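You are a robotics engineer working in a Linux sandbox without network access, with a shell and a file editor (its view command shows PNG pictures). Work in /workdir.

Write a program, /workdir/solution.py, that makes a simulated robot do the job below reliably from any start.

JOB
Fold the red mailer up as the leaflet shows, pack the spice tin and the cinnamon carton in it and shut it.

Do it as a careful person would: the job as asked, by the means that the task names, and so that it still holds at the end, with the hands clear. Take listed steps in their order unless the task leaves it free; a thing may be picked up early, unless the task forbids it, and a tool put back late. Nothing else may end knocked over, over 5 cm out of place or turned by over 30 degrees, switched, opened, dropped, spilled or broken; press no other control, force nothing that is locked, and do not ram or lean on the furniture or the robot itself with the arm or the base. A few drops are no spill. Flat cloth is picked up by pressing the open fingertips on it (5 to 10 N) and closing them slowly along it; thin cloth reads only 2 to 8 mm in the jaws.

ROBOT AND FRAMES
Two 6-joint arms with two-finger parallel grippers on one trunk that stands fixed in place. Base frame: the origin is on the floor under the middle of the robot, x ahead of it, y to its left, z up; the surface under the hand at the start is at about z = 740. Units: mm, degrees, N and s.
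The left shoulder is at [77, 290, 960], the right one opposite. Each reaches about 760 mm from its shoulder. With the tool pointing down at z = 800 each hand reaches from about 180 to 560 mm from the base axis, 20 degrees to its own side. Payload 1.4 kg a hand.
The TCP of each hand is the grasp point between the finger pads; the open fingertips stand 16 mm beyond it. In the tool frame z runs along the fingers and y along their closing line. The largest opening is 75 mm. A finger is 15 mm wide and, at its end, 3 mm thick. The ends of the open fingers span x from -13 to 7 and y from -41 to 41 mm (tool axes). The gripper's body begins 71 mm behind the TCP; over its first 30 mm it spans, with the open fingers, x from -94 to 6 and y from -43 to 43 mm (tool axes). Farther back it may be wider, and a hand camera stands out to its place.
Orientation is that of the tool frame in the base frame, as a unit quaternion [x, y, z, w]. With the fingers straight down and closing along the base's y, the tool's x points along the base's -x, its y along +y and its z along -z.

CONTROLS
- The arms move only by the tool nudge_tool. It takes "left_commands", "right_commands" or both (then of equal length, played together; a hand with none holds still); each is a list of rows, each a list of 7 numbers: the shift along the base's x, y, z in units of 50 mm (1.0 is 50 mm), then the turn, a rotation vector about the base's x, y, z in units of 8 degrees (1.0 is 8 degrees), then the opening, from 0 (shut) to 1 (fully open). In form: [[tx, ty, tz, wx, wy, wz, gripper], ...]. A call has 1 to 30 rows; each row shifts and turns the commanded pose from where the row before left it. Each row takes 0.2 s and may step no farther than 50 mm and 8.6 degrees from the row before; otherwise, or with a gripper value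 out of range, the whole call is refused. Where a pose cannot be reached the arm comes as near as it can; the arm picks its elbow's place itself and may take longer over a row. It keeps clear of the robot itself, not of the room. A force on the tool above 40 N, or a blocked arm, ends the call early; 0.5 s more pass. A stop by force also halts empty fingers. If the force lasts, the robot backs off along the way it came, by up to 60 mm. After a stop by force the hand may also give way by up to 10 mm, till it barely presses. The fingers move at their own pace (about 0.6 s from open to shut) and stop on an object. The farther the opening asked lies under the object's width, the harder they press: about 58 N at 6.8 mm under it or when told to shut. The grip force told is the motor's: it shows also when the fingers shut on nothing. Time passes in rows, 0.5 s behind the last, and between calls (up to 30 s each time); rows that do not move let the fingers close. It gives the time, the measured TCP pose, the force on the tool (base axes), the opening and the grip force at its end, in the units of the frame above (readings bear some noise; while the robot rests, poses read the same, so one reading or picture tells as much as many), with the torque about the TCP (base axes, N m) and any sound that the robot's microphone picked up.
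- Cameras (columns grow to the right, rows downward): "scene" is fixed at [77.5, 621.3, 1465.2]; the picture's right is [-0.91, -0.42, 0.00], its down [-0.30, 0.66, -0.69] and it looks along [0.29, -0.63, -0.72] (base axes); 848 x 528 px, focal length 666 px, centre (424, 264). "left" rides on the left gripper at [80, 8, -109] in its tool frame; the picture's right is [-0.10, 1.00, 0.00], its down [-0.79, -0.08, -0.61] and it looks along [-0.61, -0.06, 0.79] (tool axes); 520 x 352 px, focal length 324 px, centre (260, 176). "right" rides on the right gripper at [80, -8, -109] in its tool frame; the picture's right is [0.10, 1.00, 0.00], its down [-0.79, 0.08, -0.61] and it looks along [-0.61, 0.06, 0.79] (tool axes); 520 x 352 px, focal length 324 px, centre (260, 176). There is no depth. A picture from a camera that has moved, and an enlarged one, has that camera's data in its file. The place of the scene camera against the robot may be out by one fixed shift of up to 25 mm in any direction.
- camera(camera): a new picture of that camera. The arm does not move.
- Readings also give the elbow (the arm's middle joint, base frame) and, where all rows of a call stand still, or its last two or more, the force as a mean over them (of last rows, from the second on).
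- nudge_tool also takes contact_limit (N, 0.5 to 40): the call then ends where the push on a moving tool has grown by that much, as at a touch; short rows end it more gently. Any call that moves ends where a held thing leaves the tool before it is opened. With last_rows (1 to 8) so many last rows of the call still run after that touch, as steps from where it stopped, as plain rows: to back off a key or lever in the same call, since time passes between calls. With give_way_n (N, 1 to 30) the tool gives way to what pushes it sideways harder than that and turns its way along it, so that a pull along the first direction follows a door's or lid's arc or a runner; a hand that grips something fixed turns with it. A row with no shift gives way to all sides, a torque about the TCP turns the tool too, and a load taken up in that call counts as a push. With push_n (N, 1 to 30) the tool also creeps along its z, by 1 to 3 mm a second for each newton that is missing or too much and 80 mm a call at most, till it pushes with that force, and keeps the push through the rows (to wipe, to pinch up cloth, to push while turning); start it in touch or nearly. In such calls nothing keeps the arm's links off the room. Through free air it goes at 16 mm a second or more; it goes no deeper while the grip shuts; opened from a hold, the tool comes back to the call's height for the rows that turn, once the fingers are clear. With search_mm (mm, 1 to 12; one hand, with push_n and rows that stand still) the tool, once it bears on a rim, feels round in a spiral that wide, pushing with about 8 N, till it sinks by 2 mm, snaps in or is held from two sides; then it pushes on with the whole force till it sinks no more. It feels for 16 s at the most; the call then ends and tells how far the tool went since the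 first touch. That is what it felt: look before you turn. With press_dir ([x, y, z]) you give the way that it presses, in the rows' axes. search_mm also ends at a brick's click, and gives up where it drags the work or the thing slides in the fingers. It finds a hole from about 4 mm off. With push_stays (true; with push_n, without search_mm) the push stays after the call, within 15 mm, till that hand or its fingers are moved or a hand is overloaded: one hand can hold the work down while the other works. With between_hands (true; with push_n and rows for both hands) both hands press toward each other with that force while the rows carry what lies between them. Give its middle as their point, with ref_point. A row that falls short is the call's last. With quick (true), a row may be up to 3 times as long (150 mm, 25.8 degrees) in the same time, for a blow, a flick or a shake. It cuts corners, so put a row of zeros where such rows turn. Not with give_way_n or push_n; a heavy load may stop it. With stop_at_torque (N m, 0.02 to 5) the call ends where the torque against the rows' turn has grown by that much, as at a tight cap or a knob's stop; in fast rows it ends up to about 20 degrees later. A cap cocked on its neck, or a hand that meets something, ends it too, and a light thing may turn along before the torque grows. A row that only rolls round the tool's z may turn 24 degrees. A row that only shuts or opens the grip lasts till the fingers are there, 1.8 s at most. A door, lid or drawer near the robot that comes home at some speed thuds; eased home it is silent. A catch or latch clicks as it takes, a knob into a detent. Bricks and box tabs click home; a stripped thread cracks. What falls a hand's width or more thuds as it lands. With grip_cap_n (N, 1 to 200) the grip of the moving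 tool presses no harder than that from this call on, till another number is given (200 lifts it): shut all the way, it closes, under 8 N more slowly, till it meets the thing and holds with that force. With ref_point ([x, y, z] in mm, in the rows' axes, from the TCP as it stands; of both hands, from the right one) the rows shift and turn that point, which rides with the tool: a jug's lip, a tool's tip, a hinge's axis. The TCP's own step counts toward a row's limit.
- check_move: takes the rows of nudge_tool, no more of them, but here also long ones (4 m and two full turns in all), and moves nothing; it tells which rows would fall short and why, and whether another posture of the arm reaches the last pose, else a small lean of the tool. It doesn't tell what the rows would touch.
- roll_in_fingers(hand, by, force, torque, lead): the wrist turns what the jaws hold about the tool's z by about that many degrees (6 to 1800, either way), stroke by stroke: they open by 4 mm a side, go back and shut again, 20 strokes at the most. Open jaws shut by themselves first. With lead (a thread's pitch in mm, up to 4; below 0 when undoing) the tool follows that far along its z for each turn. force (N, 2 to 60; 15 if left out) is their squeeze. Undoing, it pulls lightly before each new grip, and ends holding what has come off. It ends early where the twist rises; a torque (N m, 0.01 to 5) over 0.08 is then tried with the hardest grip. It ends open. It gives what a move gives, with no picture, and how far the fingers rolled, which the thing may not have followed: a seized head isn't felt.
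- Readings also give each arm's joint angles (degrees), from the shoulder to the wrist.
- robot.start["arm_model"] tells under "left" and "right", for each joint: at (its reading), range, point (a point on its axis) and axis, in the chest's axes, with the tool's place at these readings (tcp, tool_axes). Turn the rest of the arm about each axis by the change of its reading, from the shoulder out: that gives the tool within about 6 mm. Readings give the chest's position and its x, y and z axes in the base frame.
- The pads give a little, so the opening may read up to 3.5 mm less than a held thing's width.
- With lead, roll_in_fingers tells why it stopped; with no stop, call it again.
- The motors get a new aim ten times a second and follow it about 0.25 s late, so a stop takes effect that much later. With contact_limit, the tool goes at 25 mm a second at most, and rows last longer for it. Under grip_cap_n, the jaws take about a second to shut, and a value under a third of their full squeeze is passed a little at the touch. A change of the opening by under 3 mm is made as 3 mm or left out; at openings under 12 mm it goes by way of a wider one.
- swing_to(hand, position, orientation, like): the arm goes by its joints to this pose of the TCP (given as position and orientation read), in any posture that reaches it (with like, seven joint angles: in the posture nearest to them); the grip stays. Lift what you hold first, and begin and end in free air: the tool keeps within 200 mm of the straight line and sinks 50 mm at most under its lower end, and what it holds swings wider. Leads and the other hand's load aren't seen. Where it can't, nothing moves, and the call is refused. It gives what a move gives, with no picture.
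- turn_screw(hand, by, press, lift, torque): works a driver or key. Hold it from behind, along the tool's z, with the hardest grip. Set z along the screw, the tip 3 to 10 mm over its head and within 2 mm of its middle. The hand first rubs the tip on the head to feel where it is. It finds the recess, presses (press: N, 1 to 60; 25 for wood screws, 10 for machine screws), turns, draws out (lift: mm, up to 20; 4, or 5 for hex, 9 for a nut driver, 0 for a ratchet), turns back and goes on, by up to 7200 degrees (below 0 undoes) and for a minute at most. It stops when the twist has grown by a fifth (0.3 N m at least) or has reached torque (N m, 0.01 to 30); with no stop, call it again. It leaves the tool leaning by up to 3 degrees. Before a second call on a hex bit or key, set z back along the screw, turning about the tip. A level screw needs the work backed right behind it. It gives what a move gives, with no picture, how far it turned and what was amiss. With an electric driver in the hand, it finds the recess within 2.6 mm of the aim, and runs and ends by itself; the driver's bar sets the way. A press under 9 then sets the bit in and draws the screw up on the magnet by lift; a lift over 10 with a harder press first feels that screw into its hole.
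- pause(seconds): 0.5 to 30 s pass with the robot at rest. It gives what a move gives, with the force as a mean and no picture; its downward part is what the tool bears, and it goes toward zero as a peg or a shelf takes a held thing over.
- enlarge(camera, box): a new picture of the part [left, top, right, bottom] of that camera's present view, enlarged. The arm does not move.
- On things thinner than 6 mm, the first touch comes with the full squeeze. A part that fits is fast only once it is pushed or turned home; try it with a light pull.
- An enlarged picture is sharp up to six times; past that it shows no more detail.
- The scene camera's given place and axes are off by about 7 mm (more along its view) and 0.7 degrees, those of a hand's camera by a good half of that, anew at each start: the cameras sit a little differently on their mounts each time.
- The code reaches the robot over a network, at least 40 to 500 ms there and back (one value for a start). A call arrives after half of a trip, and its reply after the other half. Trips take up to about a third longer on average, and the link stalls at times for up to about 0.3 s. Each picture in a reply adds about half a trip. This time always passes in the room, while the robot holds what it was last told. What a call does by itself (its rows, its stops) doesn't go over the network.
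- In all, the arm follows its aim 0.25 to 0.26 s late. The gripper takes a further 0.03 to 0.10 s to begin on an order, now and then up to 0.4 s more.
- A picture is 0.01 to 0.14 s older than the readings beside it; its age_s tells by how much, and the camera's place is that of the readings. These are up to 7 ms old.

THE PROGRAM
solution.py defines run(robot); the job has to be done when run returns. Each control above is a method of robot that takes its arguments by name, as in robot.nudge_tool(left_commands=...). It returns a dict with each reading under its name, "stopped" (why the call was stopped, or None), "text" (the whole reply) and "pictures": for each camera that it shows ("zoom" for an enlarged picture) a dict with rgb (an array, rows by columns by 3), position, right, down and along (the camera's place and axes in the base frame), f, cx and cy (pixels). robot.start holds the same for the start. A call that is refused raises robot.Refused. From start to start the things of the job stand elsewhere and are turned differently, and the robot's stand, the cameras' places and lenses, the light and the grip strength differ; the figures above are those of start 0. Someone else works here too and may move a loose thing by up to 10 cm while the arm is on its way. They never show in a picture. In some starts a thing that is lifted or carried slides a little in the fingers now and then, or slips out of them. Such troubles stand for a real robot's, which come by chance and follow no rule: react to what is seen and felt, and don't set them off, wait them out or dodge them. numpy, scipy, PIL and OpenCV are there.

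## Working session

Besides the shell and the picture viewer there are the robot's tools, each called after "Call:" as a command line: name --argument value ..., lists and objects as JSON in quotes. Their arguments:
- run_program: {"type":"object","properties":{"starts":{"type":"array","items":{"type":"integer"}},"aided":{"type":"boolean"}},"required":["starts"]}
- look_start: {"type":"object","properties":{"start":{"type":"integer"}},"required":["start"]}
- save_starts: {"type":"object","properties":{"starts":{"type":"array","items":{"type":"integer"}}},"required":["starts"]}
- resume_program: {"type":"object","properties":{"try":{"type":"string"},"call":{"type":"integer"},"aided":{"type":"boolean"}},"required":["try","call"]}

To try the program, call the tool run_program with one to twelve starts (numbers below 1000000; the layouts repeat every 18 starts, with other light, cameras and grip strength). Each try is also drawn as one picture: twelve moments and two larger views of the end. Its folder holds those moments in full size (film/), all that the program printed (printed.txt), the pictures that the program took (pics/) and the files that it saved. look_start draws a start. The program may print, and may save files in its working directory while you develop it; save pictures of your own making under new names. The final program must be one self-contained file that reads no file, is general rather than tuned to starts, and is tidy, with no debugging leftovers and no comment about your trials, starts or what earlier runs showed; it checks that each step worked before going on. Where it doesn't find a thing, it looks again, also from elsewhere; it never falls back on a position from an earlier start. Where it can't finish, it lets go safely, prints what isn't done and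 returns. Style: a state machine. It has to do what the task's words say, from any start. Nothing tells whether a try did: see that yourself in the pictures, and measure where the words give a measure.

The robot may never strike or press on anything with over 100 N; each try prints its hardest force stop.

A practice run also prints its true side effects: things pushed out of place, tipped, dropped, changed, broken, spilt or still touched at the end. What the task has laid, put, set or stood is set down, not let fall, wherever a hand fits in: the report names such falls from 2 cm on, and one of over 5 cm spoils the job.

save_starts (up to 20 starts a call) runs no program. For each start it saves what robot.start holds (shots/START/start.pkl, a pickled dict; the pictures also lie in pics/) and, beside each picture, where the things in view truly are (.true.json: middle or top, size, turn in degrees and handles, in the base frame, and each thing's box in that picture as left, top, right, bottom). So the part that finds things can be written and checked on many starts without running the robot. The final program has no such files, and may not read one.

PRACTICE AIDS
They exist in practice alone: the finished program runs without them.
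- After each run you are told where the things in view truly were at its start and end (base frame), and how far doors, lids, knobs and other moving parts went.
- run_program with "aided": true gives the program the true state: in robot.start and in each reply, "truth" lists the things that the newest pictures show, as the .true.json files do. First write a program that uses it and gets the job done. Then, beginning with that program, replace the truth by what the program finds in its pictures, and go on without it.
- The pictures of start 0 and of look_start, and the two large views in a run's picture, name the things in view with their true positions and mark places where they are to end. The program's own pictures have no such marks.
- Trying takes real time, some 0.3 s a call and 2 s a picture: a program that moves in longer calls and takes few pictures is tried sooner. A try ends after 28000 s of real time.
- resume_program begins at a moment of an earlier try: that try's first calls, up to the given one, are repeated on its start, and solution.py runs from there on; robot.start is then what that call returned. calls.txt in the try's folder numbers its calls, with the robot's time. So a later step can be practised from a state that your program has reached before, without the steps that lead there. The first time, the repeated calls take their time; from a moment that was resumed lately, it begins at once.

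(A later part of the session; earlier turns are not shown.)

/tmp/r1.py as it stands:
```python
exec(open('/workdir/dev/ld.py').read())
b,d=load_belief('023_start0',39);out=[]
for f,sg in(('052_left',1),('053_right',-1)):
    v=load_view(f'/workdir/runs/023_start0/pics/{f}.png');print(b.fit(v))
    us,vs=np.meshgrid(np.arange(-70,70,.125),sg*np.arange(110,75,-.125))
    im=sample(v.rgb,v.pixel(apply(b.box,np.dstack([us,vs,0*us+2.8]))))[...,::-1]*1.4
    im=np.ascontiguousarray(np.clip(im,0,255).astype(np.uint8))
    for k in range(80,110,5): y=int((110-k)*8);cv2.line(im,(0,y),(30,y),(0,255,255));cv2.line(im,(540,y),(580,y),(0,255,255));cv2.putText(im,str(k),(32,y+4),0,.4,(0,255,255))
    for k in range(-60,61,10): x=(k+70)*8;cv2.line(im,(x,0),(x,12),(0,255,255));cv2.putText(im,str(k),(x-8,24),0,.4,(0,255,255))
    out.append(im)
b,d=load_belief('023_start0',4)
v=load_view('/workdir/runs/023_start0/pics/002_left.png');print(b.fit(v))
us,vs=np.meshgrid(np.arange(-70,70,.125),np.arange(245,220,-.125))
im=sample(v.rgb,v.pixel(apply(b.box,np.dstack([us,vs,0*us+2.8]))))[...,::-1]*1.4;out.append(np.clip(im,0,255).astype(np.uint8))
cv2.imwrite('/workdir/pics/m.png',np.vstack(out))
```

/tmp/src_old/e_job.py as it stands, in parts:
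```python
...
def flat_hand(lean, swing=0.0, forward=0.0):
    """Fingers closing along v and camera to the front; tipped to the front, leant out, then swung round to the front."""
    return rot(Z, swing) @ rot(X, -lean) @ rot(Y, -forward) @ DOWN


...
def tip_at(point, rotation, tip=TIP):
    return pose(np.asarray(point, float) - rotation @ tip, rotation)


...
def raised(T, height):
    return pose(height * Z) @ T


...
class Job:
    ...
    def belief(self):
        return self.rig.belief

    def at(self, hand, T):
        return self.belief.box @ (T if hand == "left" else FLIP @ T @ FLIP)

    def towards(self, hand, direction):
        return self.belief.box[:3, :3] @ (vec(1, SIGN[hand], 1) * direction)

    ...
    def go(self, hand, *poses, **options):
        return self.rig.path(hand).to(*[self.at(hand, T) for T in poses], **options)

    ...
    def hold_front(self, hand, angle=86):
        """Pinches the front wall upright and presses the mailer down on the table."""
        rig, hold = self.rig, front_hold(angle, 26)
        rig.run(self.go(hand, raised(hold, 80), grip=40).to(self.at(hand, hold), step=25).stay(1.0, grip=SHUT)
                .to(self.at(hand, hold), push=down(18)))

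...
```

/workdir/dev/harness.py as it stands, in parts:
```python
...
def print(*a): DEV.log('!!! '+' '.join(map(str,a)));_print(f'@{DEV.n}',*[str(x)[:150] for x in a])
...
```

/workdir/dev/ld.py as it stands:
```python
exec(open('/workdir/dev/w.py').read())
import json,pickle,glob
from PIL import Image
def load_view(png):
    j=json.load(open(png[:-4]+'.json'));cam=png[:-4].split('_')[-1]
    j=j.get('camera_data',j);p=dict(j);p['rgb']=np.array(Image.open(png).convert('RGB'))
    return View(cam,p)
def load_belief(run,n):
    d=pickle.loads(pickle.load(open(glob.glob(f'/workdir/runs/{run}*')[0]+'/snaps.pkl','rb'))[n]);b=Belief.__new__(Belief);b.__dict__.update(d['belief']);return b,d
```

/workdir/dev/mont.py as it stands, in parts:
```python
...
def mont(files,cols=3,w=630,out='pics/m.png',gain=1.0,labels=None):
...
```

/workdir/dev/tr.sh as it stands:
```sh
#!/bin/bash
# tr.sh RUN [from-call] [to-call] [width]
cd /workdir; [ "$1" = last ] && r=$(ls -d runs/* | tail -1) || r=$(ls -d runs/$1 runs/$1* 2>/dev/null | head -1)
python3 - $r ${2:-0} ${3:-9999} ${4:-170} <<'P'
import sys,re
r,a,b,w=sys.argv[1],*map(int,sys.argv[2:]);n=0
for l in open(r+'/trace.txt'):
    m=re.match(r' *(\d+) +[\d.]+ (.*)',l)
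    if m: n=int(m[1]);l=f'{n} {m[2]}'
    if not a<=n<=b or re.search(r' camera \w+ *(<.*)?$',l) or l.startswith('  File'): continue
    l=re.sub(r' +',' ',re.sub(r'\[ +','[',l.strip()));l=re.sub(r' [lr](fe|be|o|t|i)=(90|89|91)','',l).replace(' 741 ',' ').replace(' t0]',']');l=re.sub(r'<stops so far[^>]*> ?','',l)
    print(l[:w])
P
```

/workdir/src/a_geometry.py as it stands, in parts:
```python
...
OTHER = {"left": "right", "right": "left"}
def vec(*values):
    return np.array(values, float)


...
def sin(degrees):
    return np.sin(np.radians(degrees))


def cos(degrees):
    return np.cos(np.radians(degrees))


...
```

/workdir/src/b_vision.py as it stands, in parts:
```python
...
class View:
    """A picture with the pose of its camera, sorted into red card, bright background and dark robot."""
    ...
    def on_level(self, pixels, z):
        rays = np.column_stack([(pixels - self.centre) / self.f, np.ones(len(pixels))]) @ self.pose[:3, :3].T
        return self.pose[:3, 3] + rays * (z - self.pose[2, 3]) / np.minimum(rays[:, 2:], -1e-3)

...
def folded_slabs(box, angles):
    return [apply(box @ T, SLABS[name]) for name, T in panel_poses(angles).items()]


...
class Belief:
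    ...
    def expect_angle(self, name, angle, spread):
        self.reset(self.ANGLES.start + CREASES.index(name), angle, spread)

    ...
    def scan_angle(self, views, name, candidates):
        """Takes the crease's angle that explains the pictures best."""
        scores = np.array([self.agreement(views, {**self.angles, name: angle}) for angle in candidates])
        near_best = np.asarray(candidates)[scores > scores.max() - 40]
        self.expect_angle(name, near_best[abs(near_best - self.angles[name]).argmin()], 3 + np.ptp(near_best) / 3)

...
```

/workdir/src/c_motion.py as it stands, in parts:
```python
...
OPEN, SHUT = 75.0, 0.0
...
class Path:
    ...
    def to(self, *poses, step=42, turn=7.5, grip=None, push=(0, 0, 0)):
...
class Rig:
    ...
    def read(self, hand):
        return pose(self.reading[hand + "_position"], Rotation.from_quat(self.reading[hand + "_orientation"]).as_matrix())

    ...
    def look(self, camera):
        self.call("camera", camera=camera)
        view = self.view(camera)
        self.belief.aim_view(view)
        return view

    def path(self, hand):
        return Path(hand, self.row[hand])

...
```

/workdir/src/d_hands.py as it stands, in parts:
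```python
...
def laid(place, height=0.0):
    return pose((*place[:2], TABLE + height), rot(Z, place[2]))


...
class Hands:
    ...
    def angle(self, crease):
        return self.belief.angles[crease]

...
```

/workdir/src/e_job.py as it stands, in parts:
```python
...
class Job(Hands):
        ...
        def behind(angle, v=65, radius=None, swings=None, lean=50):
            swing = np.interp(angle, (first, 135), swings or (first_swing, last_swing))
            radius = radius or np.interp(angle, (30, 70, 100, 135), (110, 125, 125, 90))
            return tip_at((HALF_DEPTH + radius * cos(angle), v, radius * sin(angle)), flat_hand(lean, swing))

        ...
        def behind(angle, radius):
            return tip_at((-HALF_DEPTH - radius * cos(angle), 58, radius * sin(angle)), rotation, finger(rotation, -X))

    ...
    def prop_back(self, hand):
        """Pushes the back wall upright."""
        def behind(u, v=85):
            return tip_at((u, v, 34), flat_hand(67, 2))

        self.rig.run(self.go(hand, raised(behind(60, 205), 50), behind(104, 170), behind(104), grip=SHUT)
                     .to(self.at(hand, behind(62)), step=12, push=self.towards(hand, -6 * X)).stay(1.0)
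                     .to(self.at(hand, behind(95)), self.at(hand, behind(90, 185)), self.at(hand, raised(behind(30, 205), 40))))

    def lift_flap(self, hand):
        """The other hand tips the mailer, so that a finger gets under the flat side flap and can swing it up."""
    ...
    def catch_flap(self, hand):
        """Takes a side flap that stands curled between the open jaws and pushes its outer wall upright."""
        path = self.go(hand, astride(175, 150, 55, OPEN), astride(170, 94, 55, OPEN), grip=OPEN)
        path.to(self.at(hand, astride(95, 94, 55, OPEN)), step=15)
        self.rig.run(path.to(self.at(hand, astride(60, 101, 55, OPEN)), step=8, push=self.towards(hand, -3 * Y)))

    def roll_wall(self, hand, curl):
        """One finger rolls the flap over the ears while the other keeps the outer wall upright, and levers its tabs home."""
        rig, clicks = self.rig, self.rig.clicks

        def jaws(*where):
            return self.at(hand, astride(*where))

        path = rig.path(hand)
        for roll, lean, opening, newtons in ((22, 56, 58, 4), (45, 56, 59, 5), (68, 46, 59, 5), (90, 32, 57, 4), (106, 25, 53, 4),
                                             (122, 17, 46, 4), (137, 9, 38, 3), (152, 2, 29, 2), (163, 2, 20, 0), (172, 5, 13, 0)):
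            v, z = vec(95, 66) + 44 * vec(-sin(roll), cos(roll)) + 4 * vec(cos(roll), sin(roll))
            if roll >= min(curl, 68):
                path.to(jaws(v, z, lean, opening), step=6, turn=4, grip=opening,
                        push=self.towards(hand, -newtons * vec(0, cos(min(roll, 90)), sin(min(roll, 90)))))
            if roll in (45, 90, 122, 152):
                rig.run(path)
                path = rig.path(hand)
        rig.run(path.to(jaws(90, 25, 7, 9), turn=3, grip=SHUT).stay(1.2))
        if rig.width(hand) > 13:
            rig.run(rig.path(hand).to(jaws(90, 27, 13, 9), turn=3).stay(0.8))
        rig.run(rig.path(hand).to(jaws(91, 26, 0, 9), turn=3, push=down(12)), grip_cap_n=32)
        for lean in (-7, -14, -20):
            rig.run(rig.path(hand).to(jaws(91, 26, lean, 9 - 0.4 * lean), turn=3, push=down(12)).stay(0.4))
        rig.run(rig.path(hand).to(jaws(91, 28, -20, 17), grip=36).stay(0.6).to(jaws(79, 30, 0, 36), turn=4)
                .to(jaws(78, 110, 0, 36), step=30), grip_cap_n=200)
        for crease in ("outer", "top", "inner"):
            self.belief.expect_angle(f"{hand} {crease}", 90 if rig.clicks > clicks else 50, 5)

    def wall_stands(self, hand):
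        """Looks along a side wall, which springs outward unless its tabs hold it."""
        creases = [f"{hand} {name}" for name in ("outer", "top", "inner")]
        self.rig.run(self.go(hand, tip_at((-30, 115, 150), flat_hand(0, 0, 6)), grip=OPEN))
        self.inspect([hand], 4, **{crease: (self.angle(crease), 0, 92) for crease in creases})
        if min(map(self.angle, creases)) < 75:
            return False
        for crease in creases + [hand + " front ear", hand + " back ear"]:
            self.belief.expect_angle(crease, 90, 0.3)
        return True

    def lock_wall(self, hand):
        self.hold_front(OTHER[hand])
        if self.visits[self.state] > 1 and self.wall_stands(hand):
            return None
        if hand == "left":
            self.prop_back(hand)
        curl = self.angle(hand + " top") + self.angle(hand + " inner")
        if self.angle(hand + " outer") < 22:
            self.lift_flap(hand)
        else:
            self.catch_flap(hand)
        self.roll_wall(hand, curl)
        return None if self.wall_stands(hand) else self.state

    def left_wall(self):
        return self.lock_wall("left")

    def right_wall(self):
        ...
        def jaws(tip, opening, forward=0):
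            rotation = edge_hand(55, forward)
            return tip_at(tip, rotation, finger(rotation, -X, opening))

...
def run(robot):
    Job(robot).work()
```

View /workdir/pics/m.png

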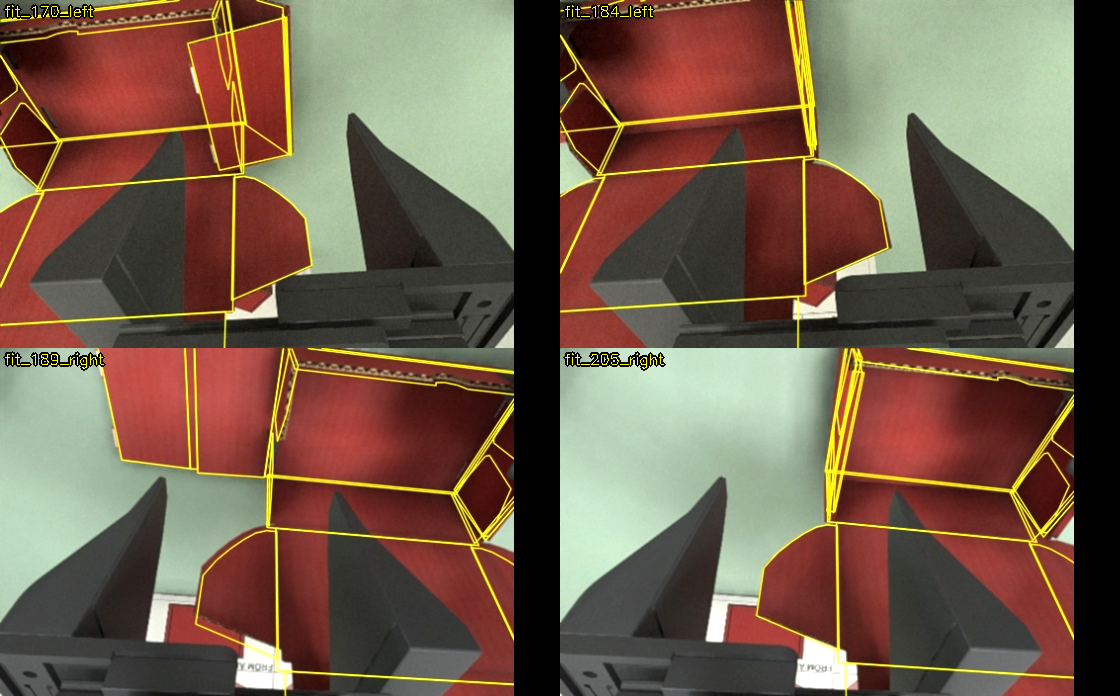

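```bash
cd /workdir; python3 - <<'E'
p='src/e_job.py';s=open(p).read()
old=s[s.index("    def wall_stands(self, hand):"):s.index("    def left_wall(self):")]
new='''    def wall_stands(self, hand):
        """Looks along a side wall, which springs outward unless its tabs hold it."""
        creases = [f"{hand} {name}" for name in ("outer", "top", "inner")]
        self.rig.run(self.go(hand, tip_at((-50, 125, 150), flat_hand(0, 0, 10)), grip=OPEN))
        view = self.rig.look(hand)
        for crease in 2 * creases:
            self.belief.scan_angle([view], crease, np.arange(0, 93, 4.0))
        if self.angle(hand + " outer") < 72:
            return False
        for crease in creases + [hand + " front ear", hand + " back ear"]:
            self.belief.expect_angle(crease, 90, 0.3)
        return True

    def lock_wall(self, hand):
        self.hold_front(OTHER[hand])
        if self.visits[self.state] > 1 and self.wall_stands(hand):
            return None
        if hand == "left":
            self.prop_back(hand)
        curl = self.angle(hand + " top") + self.angle(hand + " inner")
        if curl < 60:
            self.lift_flap(hand)
        else:
            self.catch_flap(hand)
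        self.roll_wall(hand, curl)
        return None if self.wall_stands(hand) else self.state

'''
s=s.replace(old,new)
s=s.replace('''            if roll >= min(curl, 68):
                path.to(jaws(v, z, lean, opening), step=6, turn=4, grip=opening,
                        push=self.towards(hand, -newtons * vec(0, cos(min(roll, 90)), sin(min(roll, 90)))))
''','''            if curl < 60 or roll > 60:
                push = -newtons * (roll > curl - 15) * vec(0, cos(min(roll, 90)), sin(min(roll, 90)))
                path.to(jaws(v, z, lean, opening), step=6, turn=4, grip=opening, push=self.towards(hand, push))
''')
s=s.replace('''self.at(hand, raised(behind(30, 205), 40))))
''','''self.at(hand, raised(behind(30, 205), 40))))
        self.belief.expect_angle("back", 85, 3)
''')
open(p,'w').write(s)
E
cat dev/r1.py | head -40; python3 - <<'E'
import pickle,json,glob
for i in (0,2,10,16,8,13):
    t=json.load(open(glob.glob(f'/workdir/shots/{i}/pics/*scene.true.json')[0]))
    t=t if isinstance(t,list) else t.get('things',t)
    print(i,[(x['name'],x.get('centre'),x.get('yaw')) for x in t if 'mailer ' not in x['name']])
E
```

```text
import glob,numpy as np
exec(''.join(open(f).read() for f in sorted(glob.glob('/workdir/src/*.py'))))
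np.set_printoptions(precision=0,suppress=True,linewidth=200)
def straddle(lid,tuck,lean=35,v=-8):
    rotation = edge_hand(lean, np.clip(lid + tuck / 2 - 95, -15, 42))
    tip = on_lid(lid, LID, v, 0) + 34 * upright_by(lid + tuck) + CARD / 2 * upright_by(lid + tuck - 90)
    opening = 68 * cos(tuck / 2) + CARD * sin(tuck / 2)
    return tip_at(tip, rotation, finger(rotation, -X, opening) + 4 * X)
def cradle(lid, gap=1, back=0):
    rotation = edge_hand(35, lid)
    return tip_at(on_lid(lid, LID + CARD / 2, 55, CARD / 2 + gap), rotation, finger(rotation, X) * Y + (6, 0, back - 71))
for place in((385,0,0),(395,-10,-3),(405,-10,-5),(365,0,0),(365,10,3),(350,0,0)):
    B=laid(place);r=lambda T:'%4.0f'%room('left',B@T)
    print(place,'straddle',*[r(raised(straddle(21,51),h)) for h in(50,25,0)],'|',*[r(straddle(*a)) for a in((33,62),(45,84),(50,114),(68,110))],'cradle',r(raised(cradle(0,11,125),10)),*[r(cradle(a)) for a in(0,24,48)],r(cradle(26,8,125)),'look',r(tip_at((10, 150, 230), edge_hand(22))))
print(arm_posture('left',laid((405,-10,-5))@raised(straddle(21,51),50))[3],JOINT_LOW,JOINT_HIGH)
0 [('red mailer', [329.0, -13.0, 741.0], -80.0), ('spice tin', [394.0, 370.0, 750.0], -121.0), ('cinnamon carton', [460.0, -387.0, 750.0], -71.0)]
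2 [('red mailer', [276.0, 40.0, 741.0], -69.0), ('spice tin', [394.0, 360.0, 750.0], -165.0), ('cinnamon carton', [405.0, -292.0, 750.0], 107.0)]
10 [('red mailer', [279.0, -103.0, 741.0], -58.0), ('spice tin', [295.0, 206.0, 750.0], -59.0), ('cinnamon carton', [358.0, -394.0, 750.0], 128.0)]
16 [('red mailer', [279.0, 127.0, 741.0], -56.0), ('spice tin', [430.0, 529.0, 750.0], -48.0), ('cinnamon carton', [241.0, -218.0, 750.0], -167.0)]
8 [('red mailer', [352.0, -23.0, 741.0], -55.0), ('spice tin', [304.0, 250.0, 750.0], -39.0), ('cinnamon carton', [360.0, -345.0, 750.0], -44.0)]
13 [('red mailer', [464.0, 43.0, 741.0], -102.0), ('spice tin', [569.0, 368.0, 750.0], 35.0), ('cinnamon carton', [623.0, -241.0, 750.0], -68.0)]
```

```bash
cd /workdir; dev/tr.sh 066_start16 0 60 170; python3 -c "
import sys,glob;sys.path.insert(0,'dev')
from mont import mont
mont([glob.glob('shots/%d/pics/*scene.png'%n)[0] for n in(16,10,2,13)],2,640,gain=1.1)"
```

```text
--- survey @0
1 overview l:[339 138 244] lag[-1 2 0] F[2 0 1] w75 r:[340 -142 244] lag[-2 2 0] F[-5 -2 -2] w75 [279 127 34] carton[241 -218 750 -167 0] tin[430 529 750 -48 0]
4 overview l:[-41 138 244] lag[-1 2 0] F[0 0 -1] w75 r:[-40 -142 244] lag[-2 2 0] F[-3 -1 -2] w75 [279 127 34]
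fit 0.98/151 [277.1 129.4 34. ]
fit 0.98/112 [278. 130.4 32.8]
fit 1.00/256 [276.4 128. 33.6]
--- clear_way @7
8 overview l:[154 142 244] lag[1 -2 0] F[1 -2 -1] w75 r:[-211 -410 245] lag[0 0 -1] F[4 -3 2] w75 [279 127 34]
sight cinna left None mis inf
sight cinna right None mis inf
sight cinna scene [237.1 -217.7 15.9] mis 5.0 err [-3.9 0.3]
12 close_look r:[-256 -258 122] lag[2 1 2] F[-3 0 0] w75 [279 127 34]
sight cinna right [238.5 -217. 12.7] mis 1.2 err [-2.5 1. ]
14 clear_way r:[-161 -373 173] lag[0 0 1] F[-4 2 -1] w75 [279 127 34]
15 overview l:[154 142 245] lag[1 -2 -1] F[2 -1 0] w75 r:[-209 -410 244] lag[-1 0 0] F[1 -1 0] w75 [279 127 34]
sight spice left [428.8 532.9 131.6] mis 1.6 err [-1.2 3.9]
sight spice right None mis inf
sight spice scene [428.1 528.6 131.8] mis 1.5 err [-1.9 -0.4]
19 close_look l:[360 176 103] lag[-1 1 -2] F[-2 1 0] w75 [279 127 34]
sight spice left [424.5 534.1 131.8] mis 1.1 err [-5.5 5.1]
21 clear_way l:[140 79 173] lag[-1 0 1] F[4 -4 1] w75 [279 127 34]
--- prise_wing @21
22 prise_wing l:[-11 132 151] lag[1 -2 -1] F[1 -1 1] w75 r:[-10 -129 151] lag[0 -1 -1] F[-7 -1 -1] w75 [279 127 34]
23 prise l:[191 113 63] lag[3 -1 0] F[0 -1 3] w75 [279 127 34]
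fit 1.00/48 [281.2 127.3 34.2]
25 prise l:[192 112 15] lag[2 0 -1] F[-1 0 1] w75 [279 127 34]
26 prise l:[192 103 11] lag[4 3 3] F[-2 3 11] w48 [279 128 742 34] LLW=6
27 prise l:[192 115 11] lag[4 -4 -2] F[3 -1 4] w75 [279 127 742 34]
28 prise l:[190 104 20] lag[6 -5 3] F[-2 3 8] w52 [279 126 742 34] LLW=48
29 prise l:[192 119 19] lag[4 -10 -3] F[3 -1 6] w74 [279 126 742 34] LLW=20
30 prise l:[192 112 63] lag[2 0 1] F[4 -3 -1] w75 [279 126 742 34]
fit 0.80/37 [281.2 126.8 33.9] lw=19
fit 0.81/39 [282.6 127.8 33.9] lw=18
!!! Could not prise the blank off the table: the mailer is not where it should be
32 let_go l:[192 112 62] lag[0 0 0] F[2 -2 -1] w75 [279 126 742 34]
33 let_go l:[187 112 223] lag[-1 -1 0] F[-1 1 -3] w75 [279 126 742 34]
34 let_go r:[-14 -126 152] lag[0 0 0] F[-2 -2 -1] w75 [279 126 742 34]
35 let_go r:[-19 -142 237] lag[-2 -1 3] F[-6 -1 -3] w75 [279 126 742 34]
36 overview l:[54 -23 246] lag[0 2 -2] F[-2 3 -2] w75 r:[-103 -252 239] lag[-1 0 5] F[4 0 2] w75 [279 126 742 34]
fit 0.97/147 [276.3 125.8 33.1] lw=12
fit 0.98/109 [277.5 124.9 33.2] lw=12
fit 1.00/237 [276.8 125.2 33.3] lw=13
--- clear_way @39
40 close_look r:[-248 -255 121] lag[-1 1 2] F[4 0 1] w75 [279 126 742 34]
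sight cinna right [238.9 -218.9 12.2] mis 1.0 err [-2.1 -0.9]
42 clear_way r:[-157 -371 171] lag[-1 0 3] F[1 2 -1] w75 [279 126 742 34]
43 close_look l:[361 187 103] lag[-2 0 -2] F[-8 1 -1] w75 [279 126 742 34]
sight spice left [425.3 534.4 132. ] mis 1.0 err [-4.7 5.4]
45 clear_way l:[142 84 175] lag[-2 -1 -1] F[5 -4 0] w75 [279 126 742 34]
--- prise_wing @45
46 prise_wing l:[-9 131 152] lag[-1 -1 -2] F[2 -2 1] w75 r:[-9 -129 146] lag[-1 -1 4] F[-8 0 -1] w75 [279 126 742 34]
47 prise l:[194 112 64] lag[0 -1 -1] F[0 0 0] w75 [279 126 742 34]
fit 0.83/43 [282.5 127.1 33.9] lw=15
--- raise_back @48
49 raise_back l:[192 134 45] lag[0 -1 0] F[0 -1 2] w75 r:[-24 -51 2] lag[0 -1 3] F[1 0 17] w0 [279 126 34]
50 raise_back l:[191 83 35] lag[1 -3 1] F[3 2 -2] w75 [279 126 34] LLW=28
51 raise_back l:[173 71 88] lag[-4 -8 8] F[4 2 -2] w75 [281 126 32] BW=18 LLW=38 lid=8
52 raise_back l:[48 68 158] lag[-14 -5 0] F[4 3 1] w75 [282 126 32] BW=83 LLW=29
53 raise_back l:[159 148 108] lag[1 0 0] F[-1 -1 -1] w75 [282 126 32] BW=37 LLW=22 lid=1
54 raise_back l:[102 184 146] lag[-12 6 4] F[2 -1 0] w75 r:[-22 -51 5] lag[-2 -1 0] F[2 0 3] w0 <left hand out of reach, approached as far as the arm can:row 4 (row 4: th
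55 raise_back l:[102 184 146] lag[-12 6 4] F[2 0 -1] w75 r:[-26 -54 28] lag[2 2 7] F[-1 0 -3] w0 <left hand out of reach, approached as far as the arm can:row 1 (row 1: t
56 raise_back l:[102 184 146] lag[-12 6 4] F[2 0 1] w75 r:[-23 -52 61] lag[0 0 3] F[2 0 -2] w0 <left hand out of reach, approached as far as the arm can:row 1 (row 1: the
57 look_over l:[101 184 146] lag[-16 7 5] F[0 0 0] w0 r:[-19 -85 79] lag[0 0 4] F[0 0 -1] w0 <left hand out of reach, approached as far as the arm can:row 1 (row 1: the a
58 look_over l:[101 184 146] lag[-22 8 5] F[0 0 0] w0 r:[-17 -101 88] lag[3 -16 14] F[-1 0 -2] w0 <left hand out of reach, approached as far as the arm can:row 1 (row 1: 
59 look_over l:[101 184 146] lag[-28 9 6] F[1 -1 0] w0 r:[-14 -118 100] lag[4 -32 22] F[1 0 -2] w0 <left hand out of reach, approached as far as the arm can:row 1 (row 1:
60 look_over l:[101 184 146] lag[-33 10 6] F[0 0 0] w0 r:[-10 -133 113] lag[5 -49 28] F[-3 -1 -2] w0 <left hand out of reach, approached as far as the arm can:row 1 (row 
```

View /workdir/pics/m.png

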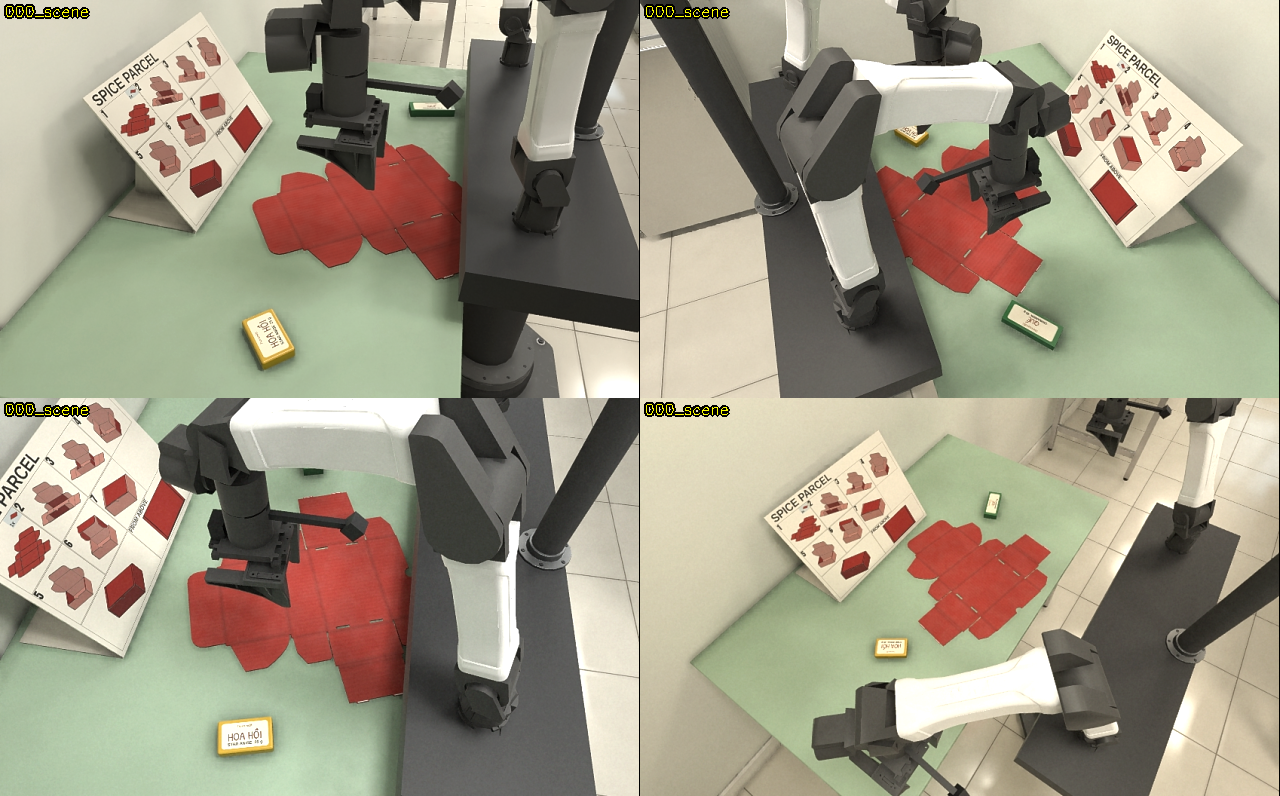

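```bash
cd /workdir; dev/tr.sh 066_start13 20 70 190 | grep -v sight; cat dev/mk2.sh; sed -n 1,200p dev/mock.py | cut -c1-220
```

```text
21 clear_way l:[-160 203 173] lag[0 -1 0] F[6 0 1] w75 [464 43 -12]
--- prise_wing @21
22 prise_wing l:[-11 131 149] lag[1 -1 1] F[-5 0 -1] w75 r:[-10 -132 152] lag[0 2 -2] F[-2 -2 0] w75 [464 43 -12]
23 draw_near l:[-53 55 67] lag[-1 -1 -2] F[6 0 -2] w0 r:[-55 -74 66] lag[1 -1 -1] F[0 -1 -1] w0 [432 42 742 -12]
24 look_over l:[-2 215 162] lag[2 0 -2] F[-7 -1 -2] w0 r:[-1 -215 159] lag[1 0 1] F[-1 0 -2] w0 [432 42 742 -12]
fit 0.99/214 [432.7 48.4 -12.1]
fit 0.99/176 [429.2 42.3 -12.4]
--- prise_wing @26
27 prise_wing l:[-11 129 148] lag[1 1 2] F[1 1 1] w0 r:[-9 -131 151] lag[-1 1 -1] F[-4 -5 -2] w0 [432 42 742 -12]
28 draw_near l:[-52 53 65] lag[-2 1 0] F[1 0 -1] w0 r:[-53 -78 63] lag[-1 3 2] F[0 0 -2] w0 [399 41 -11]
29 look_over l:[0 214 160] lag[0 1 0] F[-5 0 -1] w0 r:[0 -216 158] lag[0 1 2] F[1 1 -2] w0 [399 41 -11]
fit 1.00/213 [398.3 41.9 -11.5]
fit 0.99/174 [396.8 41.5 -11.7]
--- prise_wing @31
32 prise_wing l:[-11 129 149] lag[1 1 1] F[7 0 1] w0 r:[-11 -132 149] lag[1 2 1] F[-4 -5 -2] w0 [399 41 -11]
33 draw_near l:[-52 56 66] lag[-2 -2 -1] F[0 0 -3] w0 r:[-51 -74 63] lag[-3 -1 2] F[0 0 -2] w0 [367 40 742 -11]
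34 look_over l:[0 213 163] lag[0 2 -3] F[0 1 -1] w0 r:[-2 -215 159] lag[2 0 1] F[-1 0 -2] w0 [367 40 742 -11]
fit 1.00/205 [366.1 41. -11.8]
fit 0.99/161 [365.1 40.8 -11.9]
--- prise_wing @36
--- end
#!/bin/bash
# parallel mock on all (or given) starts
cd /workdir; S=(${@:-$(seq 0 17)}); h=$(( (${#S[@]}+1)/2 ))
OMP_NUM_THREADS=1 MOCKDIR=/tmp/mock python3 dev/mock.py ${S[@]:0:$h} > /tmp/m1.txt 2>&1 &
OMP_NUM_THREADS=1 MOCKDIR=/tmp/mock2 python3 dev/mock.py ${S[@]:$h} > /tmp/m2.txt 2>&1; wait
cat /tmp/m1.txt /tmp/m2.txt | python3 -c "
import sys,re,collections
d=collections.OrderedDict();ok=[]
for l in sys.stdin:
    l=l.rstrip()
    m=re.match(r'start (\d+) (\d+)s',l)
    if m: ok.append(m[1]+':'+m[2]+'s');continue
    m=re.match(r'(\D+?) (\d+:-?\d+@.*)',l)
    if m: d.setdefault(m[1],[]).extend(m[2].split())
    elif not re.match(r'\d+s \d+ calls',l): print(l)
print(*ok)
for k,v in d.items(): print(k,*sorted(v,key=lambda x:float(x.split(':')[1].split('@')[0]))[:5],'(%d)'%len(v))
"
"""mock.py start [start ...]: runs solution.py against an ideal kinematic robot and reports tight clearances"""
import sys,os,pickle,json,numpy as np,cv2
sys.dont_write_bytecode=True
G={'__name__':'sol'};exec(compile(open('/workdir/solution.py').read(),'/workdir/solution.py','exec'),G);globals().update({k:v for k,v in G.items() if not k.startswith('__') and k!='print'})
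exec(open('/workdir/dev/hand.py').read());G['STIFFNESS']=G['STIFFNESS']*1e6
class Mock:
    class Refused(Exception): pass
    def __init__(s,n):
        s.start=pickle.load(open(f'/workdir/shots/{n}/start.pkl','rb'));s.start.pop('truth',None);s.r={k:v for k,v in s.start.items() if k!='pictures'}
        tr={t['name']:t for c in('scene','left','right') for t in json.load(open(f'/workdir/shots/{n}/pics/000_{c}.true.json'))['things']}
        m=tr['red mailer'];s.B0=pose((*m['centre'][:2],740),rot(Z,m['yaw']+90));s.items={k:[pose(tr[k]['centre'],rot(Z,tr[k]['yaw'])),tr[k]['size']] for k in('spice tin','cinnamon carton')}
        s.T={h:pose(s.r[h+'_position'],Rotation.from_quat(s.r[h+'_orientation']).as_matrix()) for h in HANDS};s.w={h:75. for h in HANDS}
        s.M={h:inv(s.T[h])@View(h,s.start['pictures'][h]).told for h in HANDS};s.t=0;s.worst={};s.held={};s.pics=0
    def reply(s,**k):
        r=dict(time_s=s.t,stopped=None,heard='click',text='',pictures={})
        for h in HANDS: r.update({h+'_position':s.T[h][:3,3].tolist(),h+'_orientation':Rotation.from_matrix(s.T[h][:3,:3]).as_quat().tolist(),h+'_gripper_width':max(s.w[h],s.items[s.held[h][0]][1][1]-1 if h in s.held els
        return {**r,**k}
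    def note(s,what,d):
        f=sys._getframe();names=[]
        while f: 
            if f.f_code.co_filename.endswith('solution.py'): names.append(f.f_code.co_name)
            f=f.f_back
        names=[n for n in names if n not in('f','call','run','send','braced','try_run','step','traced','work','carry')]
        k=('/'.join(names[::-1]),what)
        if d<s.worst.get(k,(1e9,))[0]: s.worst[k]=(d,G['DEV'].n+1)
    def nudge_tool(s,**kw):
        n=max(len(kw.get(h+'_commands',[])) for h in HANDS);assert 1<=n<=30;g=G['DEV'].job.rig
        for i in range(n):
            for h in HANDS:
                if h+'_commands' in kw:
                    c=np.array(kw[h+'_commands'][i]);assert np.linalg.norm(c[:3])<=1 and np.linalg.norm(c[3:6])*8<=8.6 and 0<=c[6]<=1
                    w0=s.w[h];s.T[h]=pose(s.T[h][:3,3]+50*c[:3],rot(c[3:6],8)@s.T[h][:3,:3]);s.w[h]=75*c[6]
                    if s.w[h]>44 and h in s.held: T=s.items[s.held.pop(h)[0]][0];T[:3,:3]=rot(Z,np.degrees(np.arctan2(T[1,0],T[0,0])));T[2,3]=750+2.8*(abs(T[1,3])<100)
                    elif h not in s.held and s.w[h]<40 and w0>45:
                        for k,(T,sz) in s.items.items():
                            if np.linalg.norm(T[:3,3]-s.T[h][:3,3])<30: s.held[h]=(k,inv(s.T[h])@T)
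                    if s.w[h]<5 and h not in s.held:
                        for k,(T,sz) in s.items.items():
                            if box_dist(apply(inv(T),apply(g.belief.true_tool(h,s.T[h]),TIP))[None],0,np.array(sz)/2)[0]<9: T[:2,3]+=50*c[:2]*(abs(c[2])<.1)
                    if h in s.held: s.items[s.held[h][0]][0]=s.T[h]@s.held[h][1]
            P={h:hand_points(h,s.T[h],s.w[h]) for h in HANDS}
            for h in HANDS:
                if h+'_commands' not in kw: continue
                p,far=P[h];s.note(h+' reach',arm_posture(h,s.T[h])[0]*4)
                s.note(h+' table',p[far,2].min()-740)
                s.note(h+' plate',box_dist(p,vec(20,0,855),vec(130,445,22)).min())
                s.note(h+' leaflet',np.where(abs(p[:,1])<330,(np.vstack(np.concatenate(folded_slabs(s.B0,{}),1))[:,0].max()+15+np.minimum(p[:,2]-740,300)*.55-p[:,0])*.87,999).min())
                if g.belief.place.any() and g.belief.angles['back']>60:
                    Ps=panel_poses(g.belief.angles);d=1e9
                    for nm in('lid','tuck','left wing','right wing'):
                        q=apply(inv(g.belief.box@Ps[nm]),p);ol=PANELS[nm][3];q=q[(abs(q[:,2])<25)&(q[:,:2]>ol.min(0)-20).all(1)&(q[:,:2]<ol.max(0)+20).all(1)]
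                        if len(q):
                            e=np.array([-cv2.pointPolygonTest(np.float32(ol),(float(a),float(b)),True) for a,b in q[:,:2]]);d=min(d,np.hypot(np.maximum(e,0),q[:,2]-1.4).min())
                    s.note(h+' lid',d)
                for k,(T,sz) in s.items.items():
                    if h not in s.held: s.note(h+' '+k,box_dist(apply(inv(T),p[far]),0,np.array(sz)/2).min())
            s.note('hands',cKDTree(P['left'][0]).query(P['right'][0])[0].min())
        s.t+=.2*n+.7;return s.reply()
    def pause(s,seconds): s.t+=seconds+.2;return s.reply()
    def enlarge(s,camera,box): return s.reply()
    def camera(s,camera):
        s.t+=.4;s.pics+=1;p=dict(s.start['pictures'][camera]);b=G['DEV'].job.belief
        if camera!='scene':
            C=s.T[camera]@s.M[camera];p.update(position=C[:3,3],right=C[:3,0],down=C[:3,1],along=C[:3,2])
        v=View(camera,p);b.aim_view(v);im=np.zeros_like(p['rgb']);im[:]=(140,175,145)
        im[v.silhouette(folded_slabs(b.box if s.pics>5 else s.B0,b.angles))>0]=(150,45,42)
        for k,(T,sz) in s.items.items():
            if b.angles['lid']>15: continue
            for f,col in((1,(205,160,40) if 'tin' in k else(25,80,45)),(.75,(225,220,205))):
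                im[v.silhouette([apply(T,[(a*sz[0]/2*f,c*sz[1]/2*f,z) for a in(-1,1) for c in(-1,1) for z in((-10,10) if f==1 else(10,))])])>0]=col
        p['rgb']=cv2.GaussianBlur(im,(0,0),.7);return s.reply(pictures={camera:p})
_insp=Hands.inspect
def insp(self,hands=HANDS,shift=6,**e):
    for k,v in e.items(): self.belief.expect_angle(k.replace('_',' '),v[0],5)
    if 'lid' in e and e['lid'][0]==5: self.belief.expect_angle('lid',0,5)
    return _insp(self,hands,shift,**e)
Hands.inspect=insp
D=os.environ.get('MOCKDIR','/tmp/mock');os.makedirs(D,exist_ok=True);os.chdir(D);allw={}
for n in sys.argv[1:]:
    m=Mock(n);print('start',n,end=' ');G['run'](m);print(f'{m.t:.0f}s {G["DEV"].n} calls {m.pics} pics')
    for k,(d,c) in m.worst.items():
        if d<(12 if k[1]=='hands' else 10) and not(k[1].endswith(' lid') and k[0].startswith(('centre','crease','lean','left_wall','fold_tuck','left_wing','right_wing','lower','tuck','press'))): allw.setdefault(k,[]).app
for k,v in allw.items(): print(*k,' '.join(v[:9]))
```

```bash
cd /workdir; cat > dev/a10.py <<'E'
import glob,pickle,numpy as np
exec(''.join(open(f).read() for f in sorted(glob.glob('/workdir/src/*.py'))))
np.set_printoptions(precision=0,suppress=True)
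for n,px,pl in((16,[(194,231),(296,88)],(279,127,34)),(10,[(488,246),(400,130)],(279,-103,32)),(2,[(123,259),(186,102)],(276,40,21)),(13,[(200,203),(282,94)],(464,43,-12))):
    s=pickle.load(open(f'shots/{n}/start.pkl','rb'));v=View('scene',s['pictures']['scene'])
    P=np.vstack([q.reshape(-1,3) for q in folded_slabs(laid(pl),{})])
    print(n,v.on_level(np.array(px)*848/640,740)[:,:2].ravel(),P[:,0].min().round(),P[:,0].max().round())
E
python3 dev/a10.py
```

```text
16 [ 637.  306.  614. -322.] 105.0 562.0
10 [ 663. -298.  655.  117.] 110.0 565.0
2 [ 658.  240.  667. -152.] 120.0 576.0
13 [ 801.  322.  891. -197.] 321.0 766.0
```

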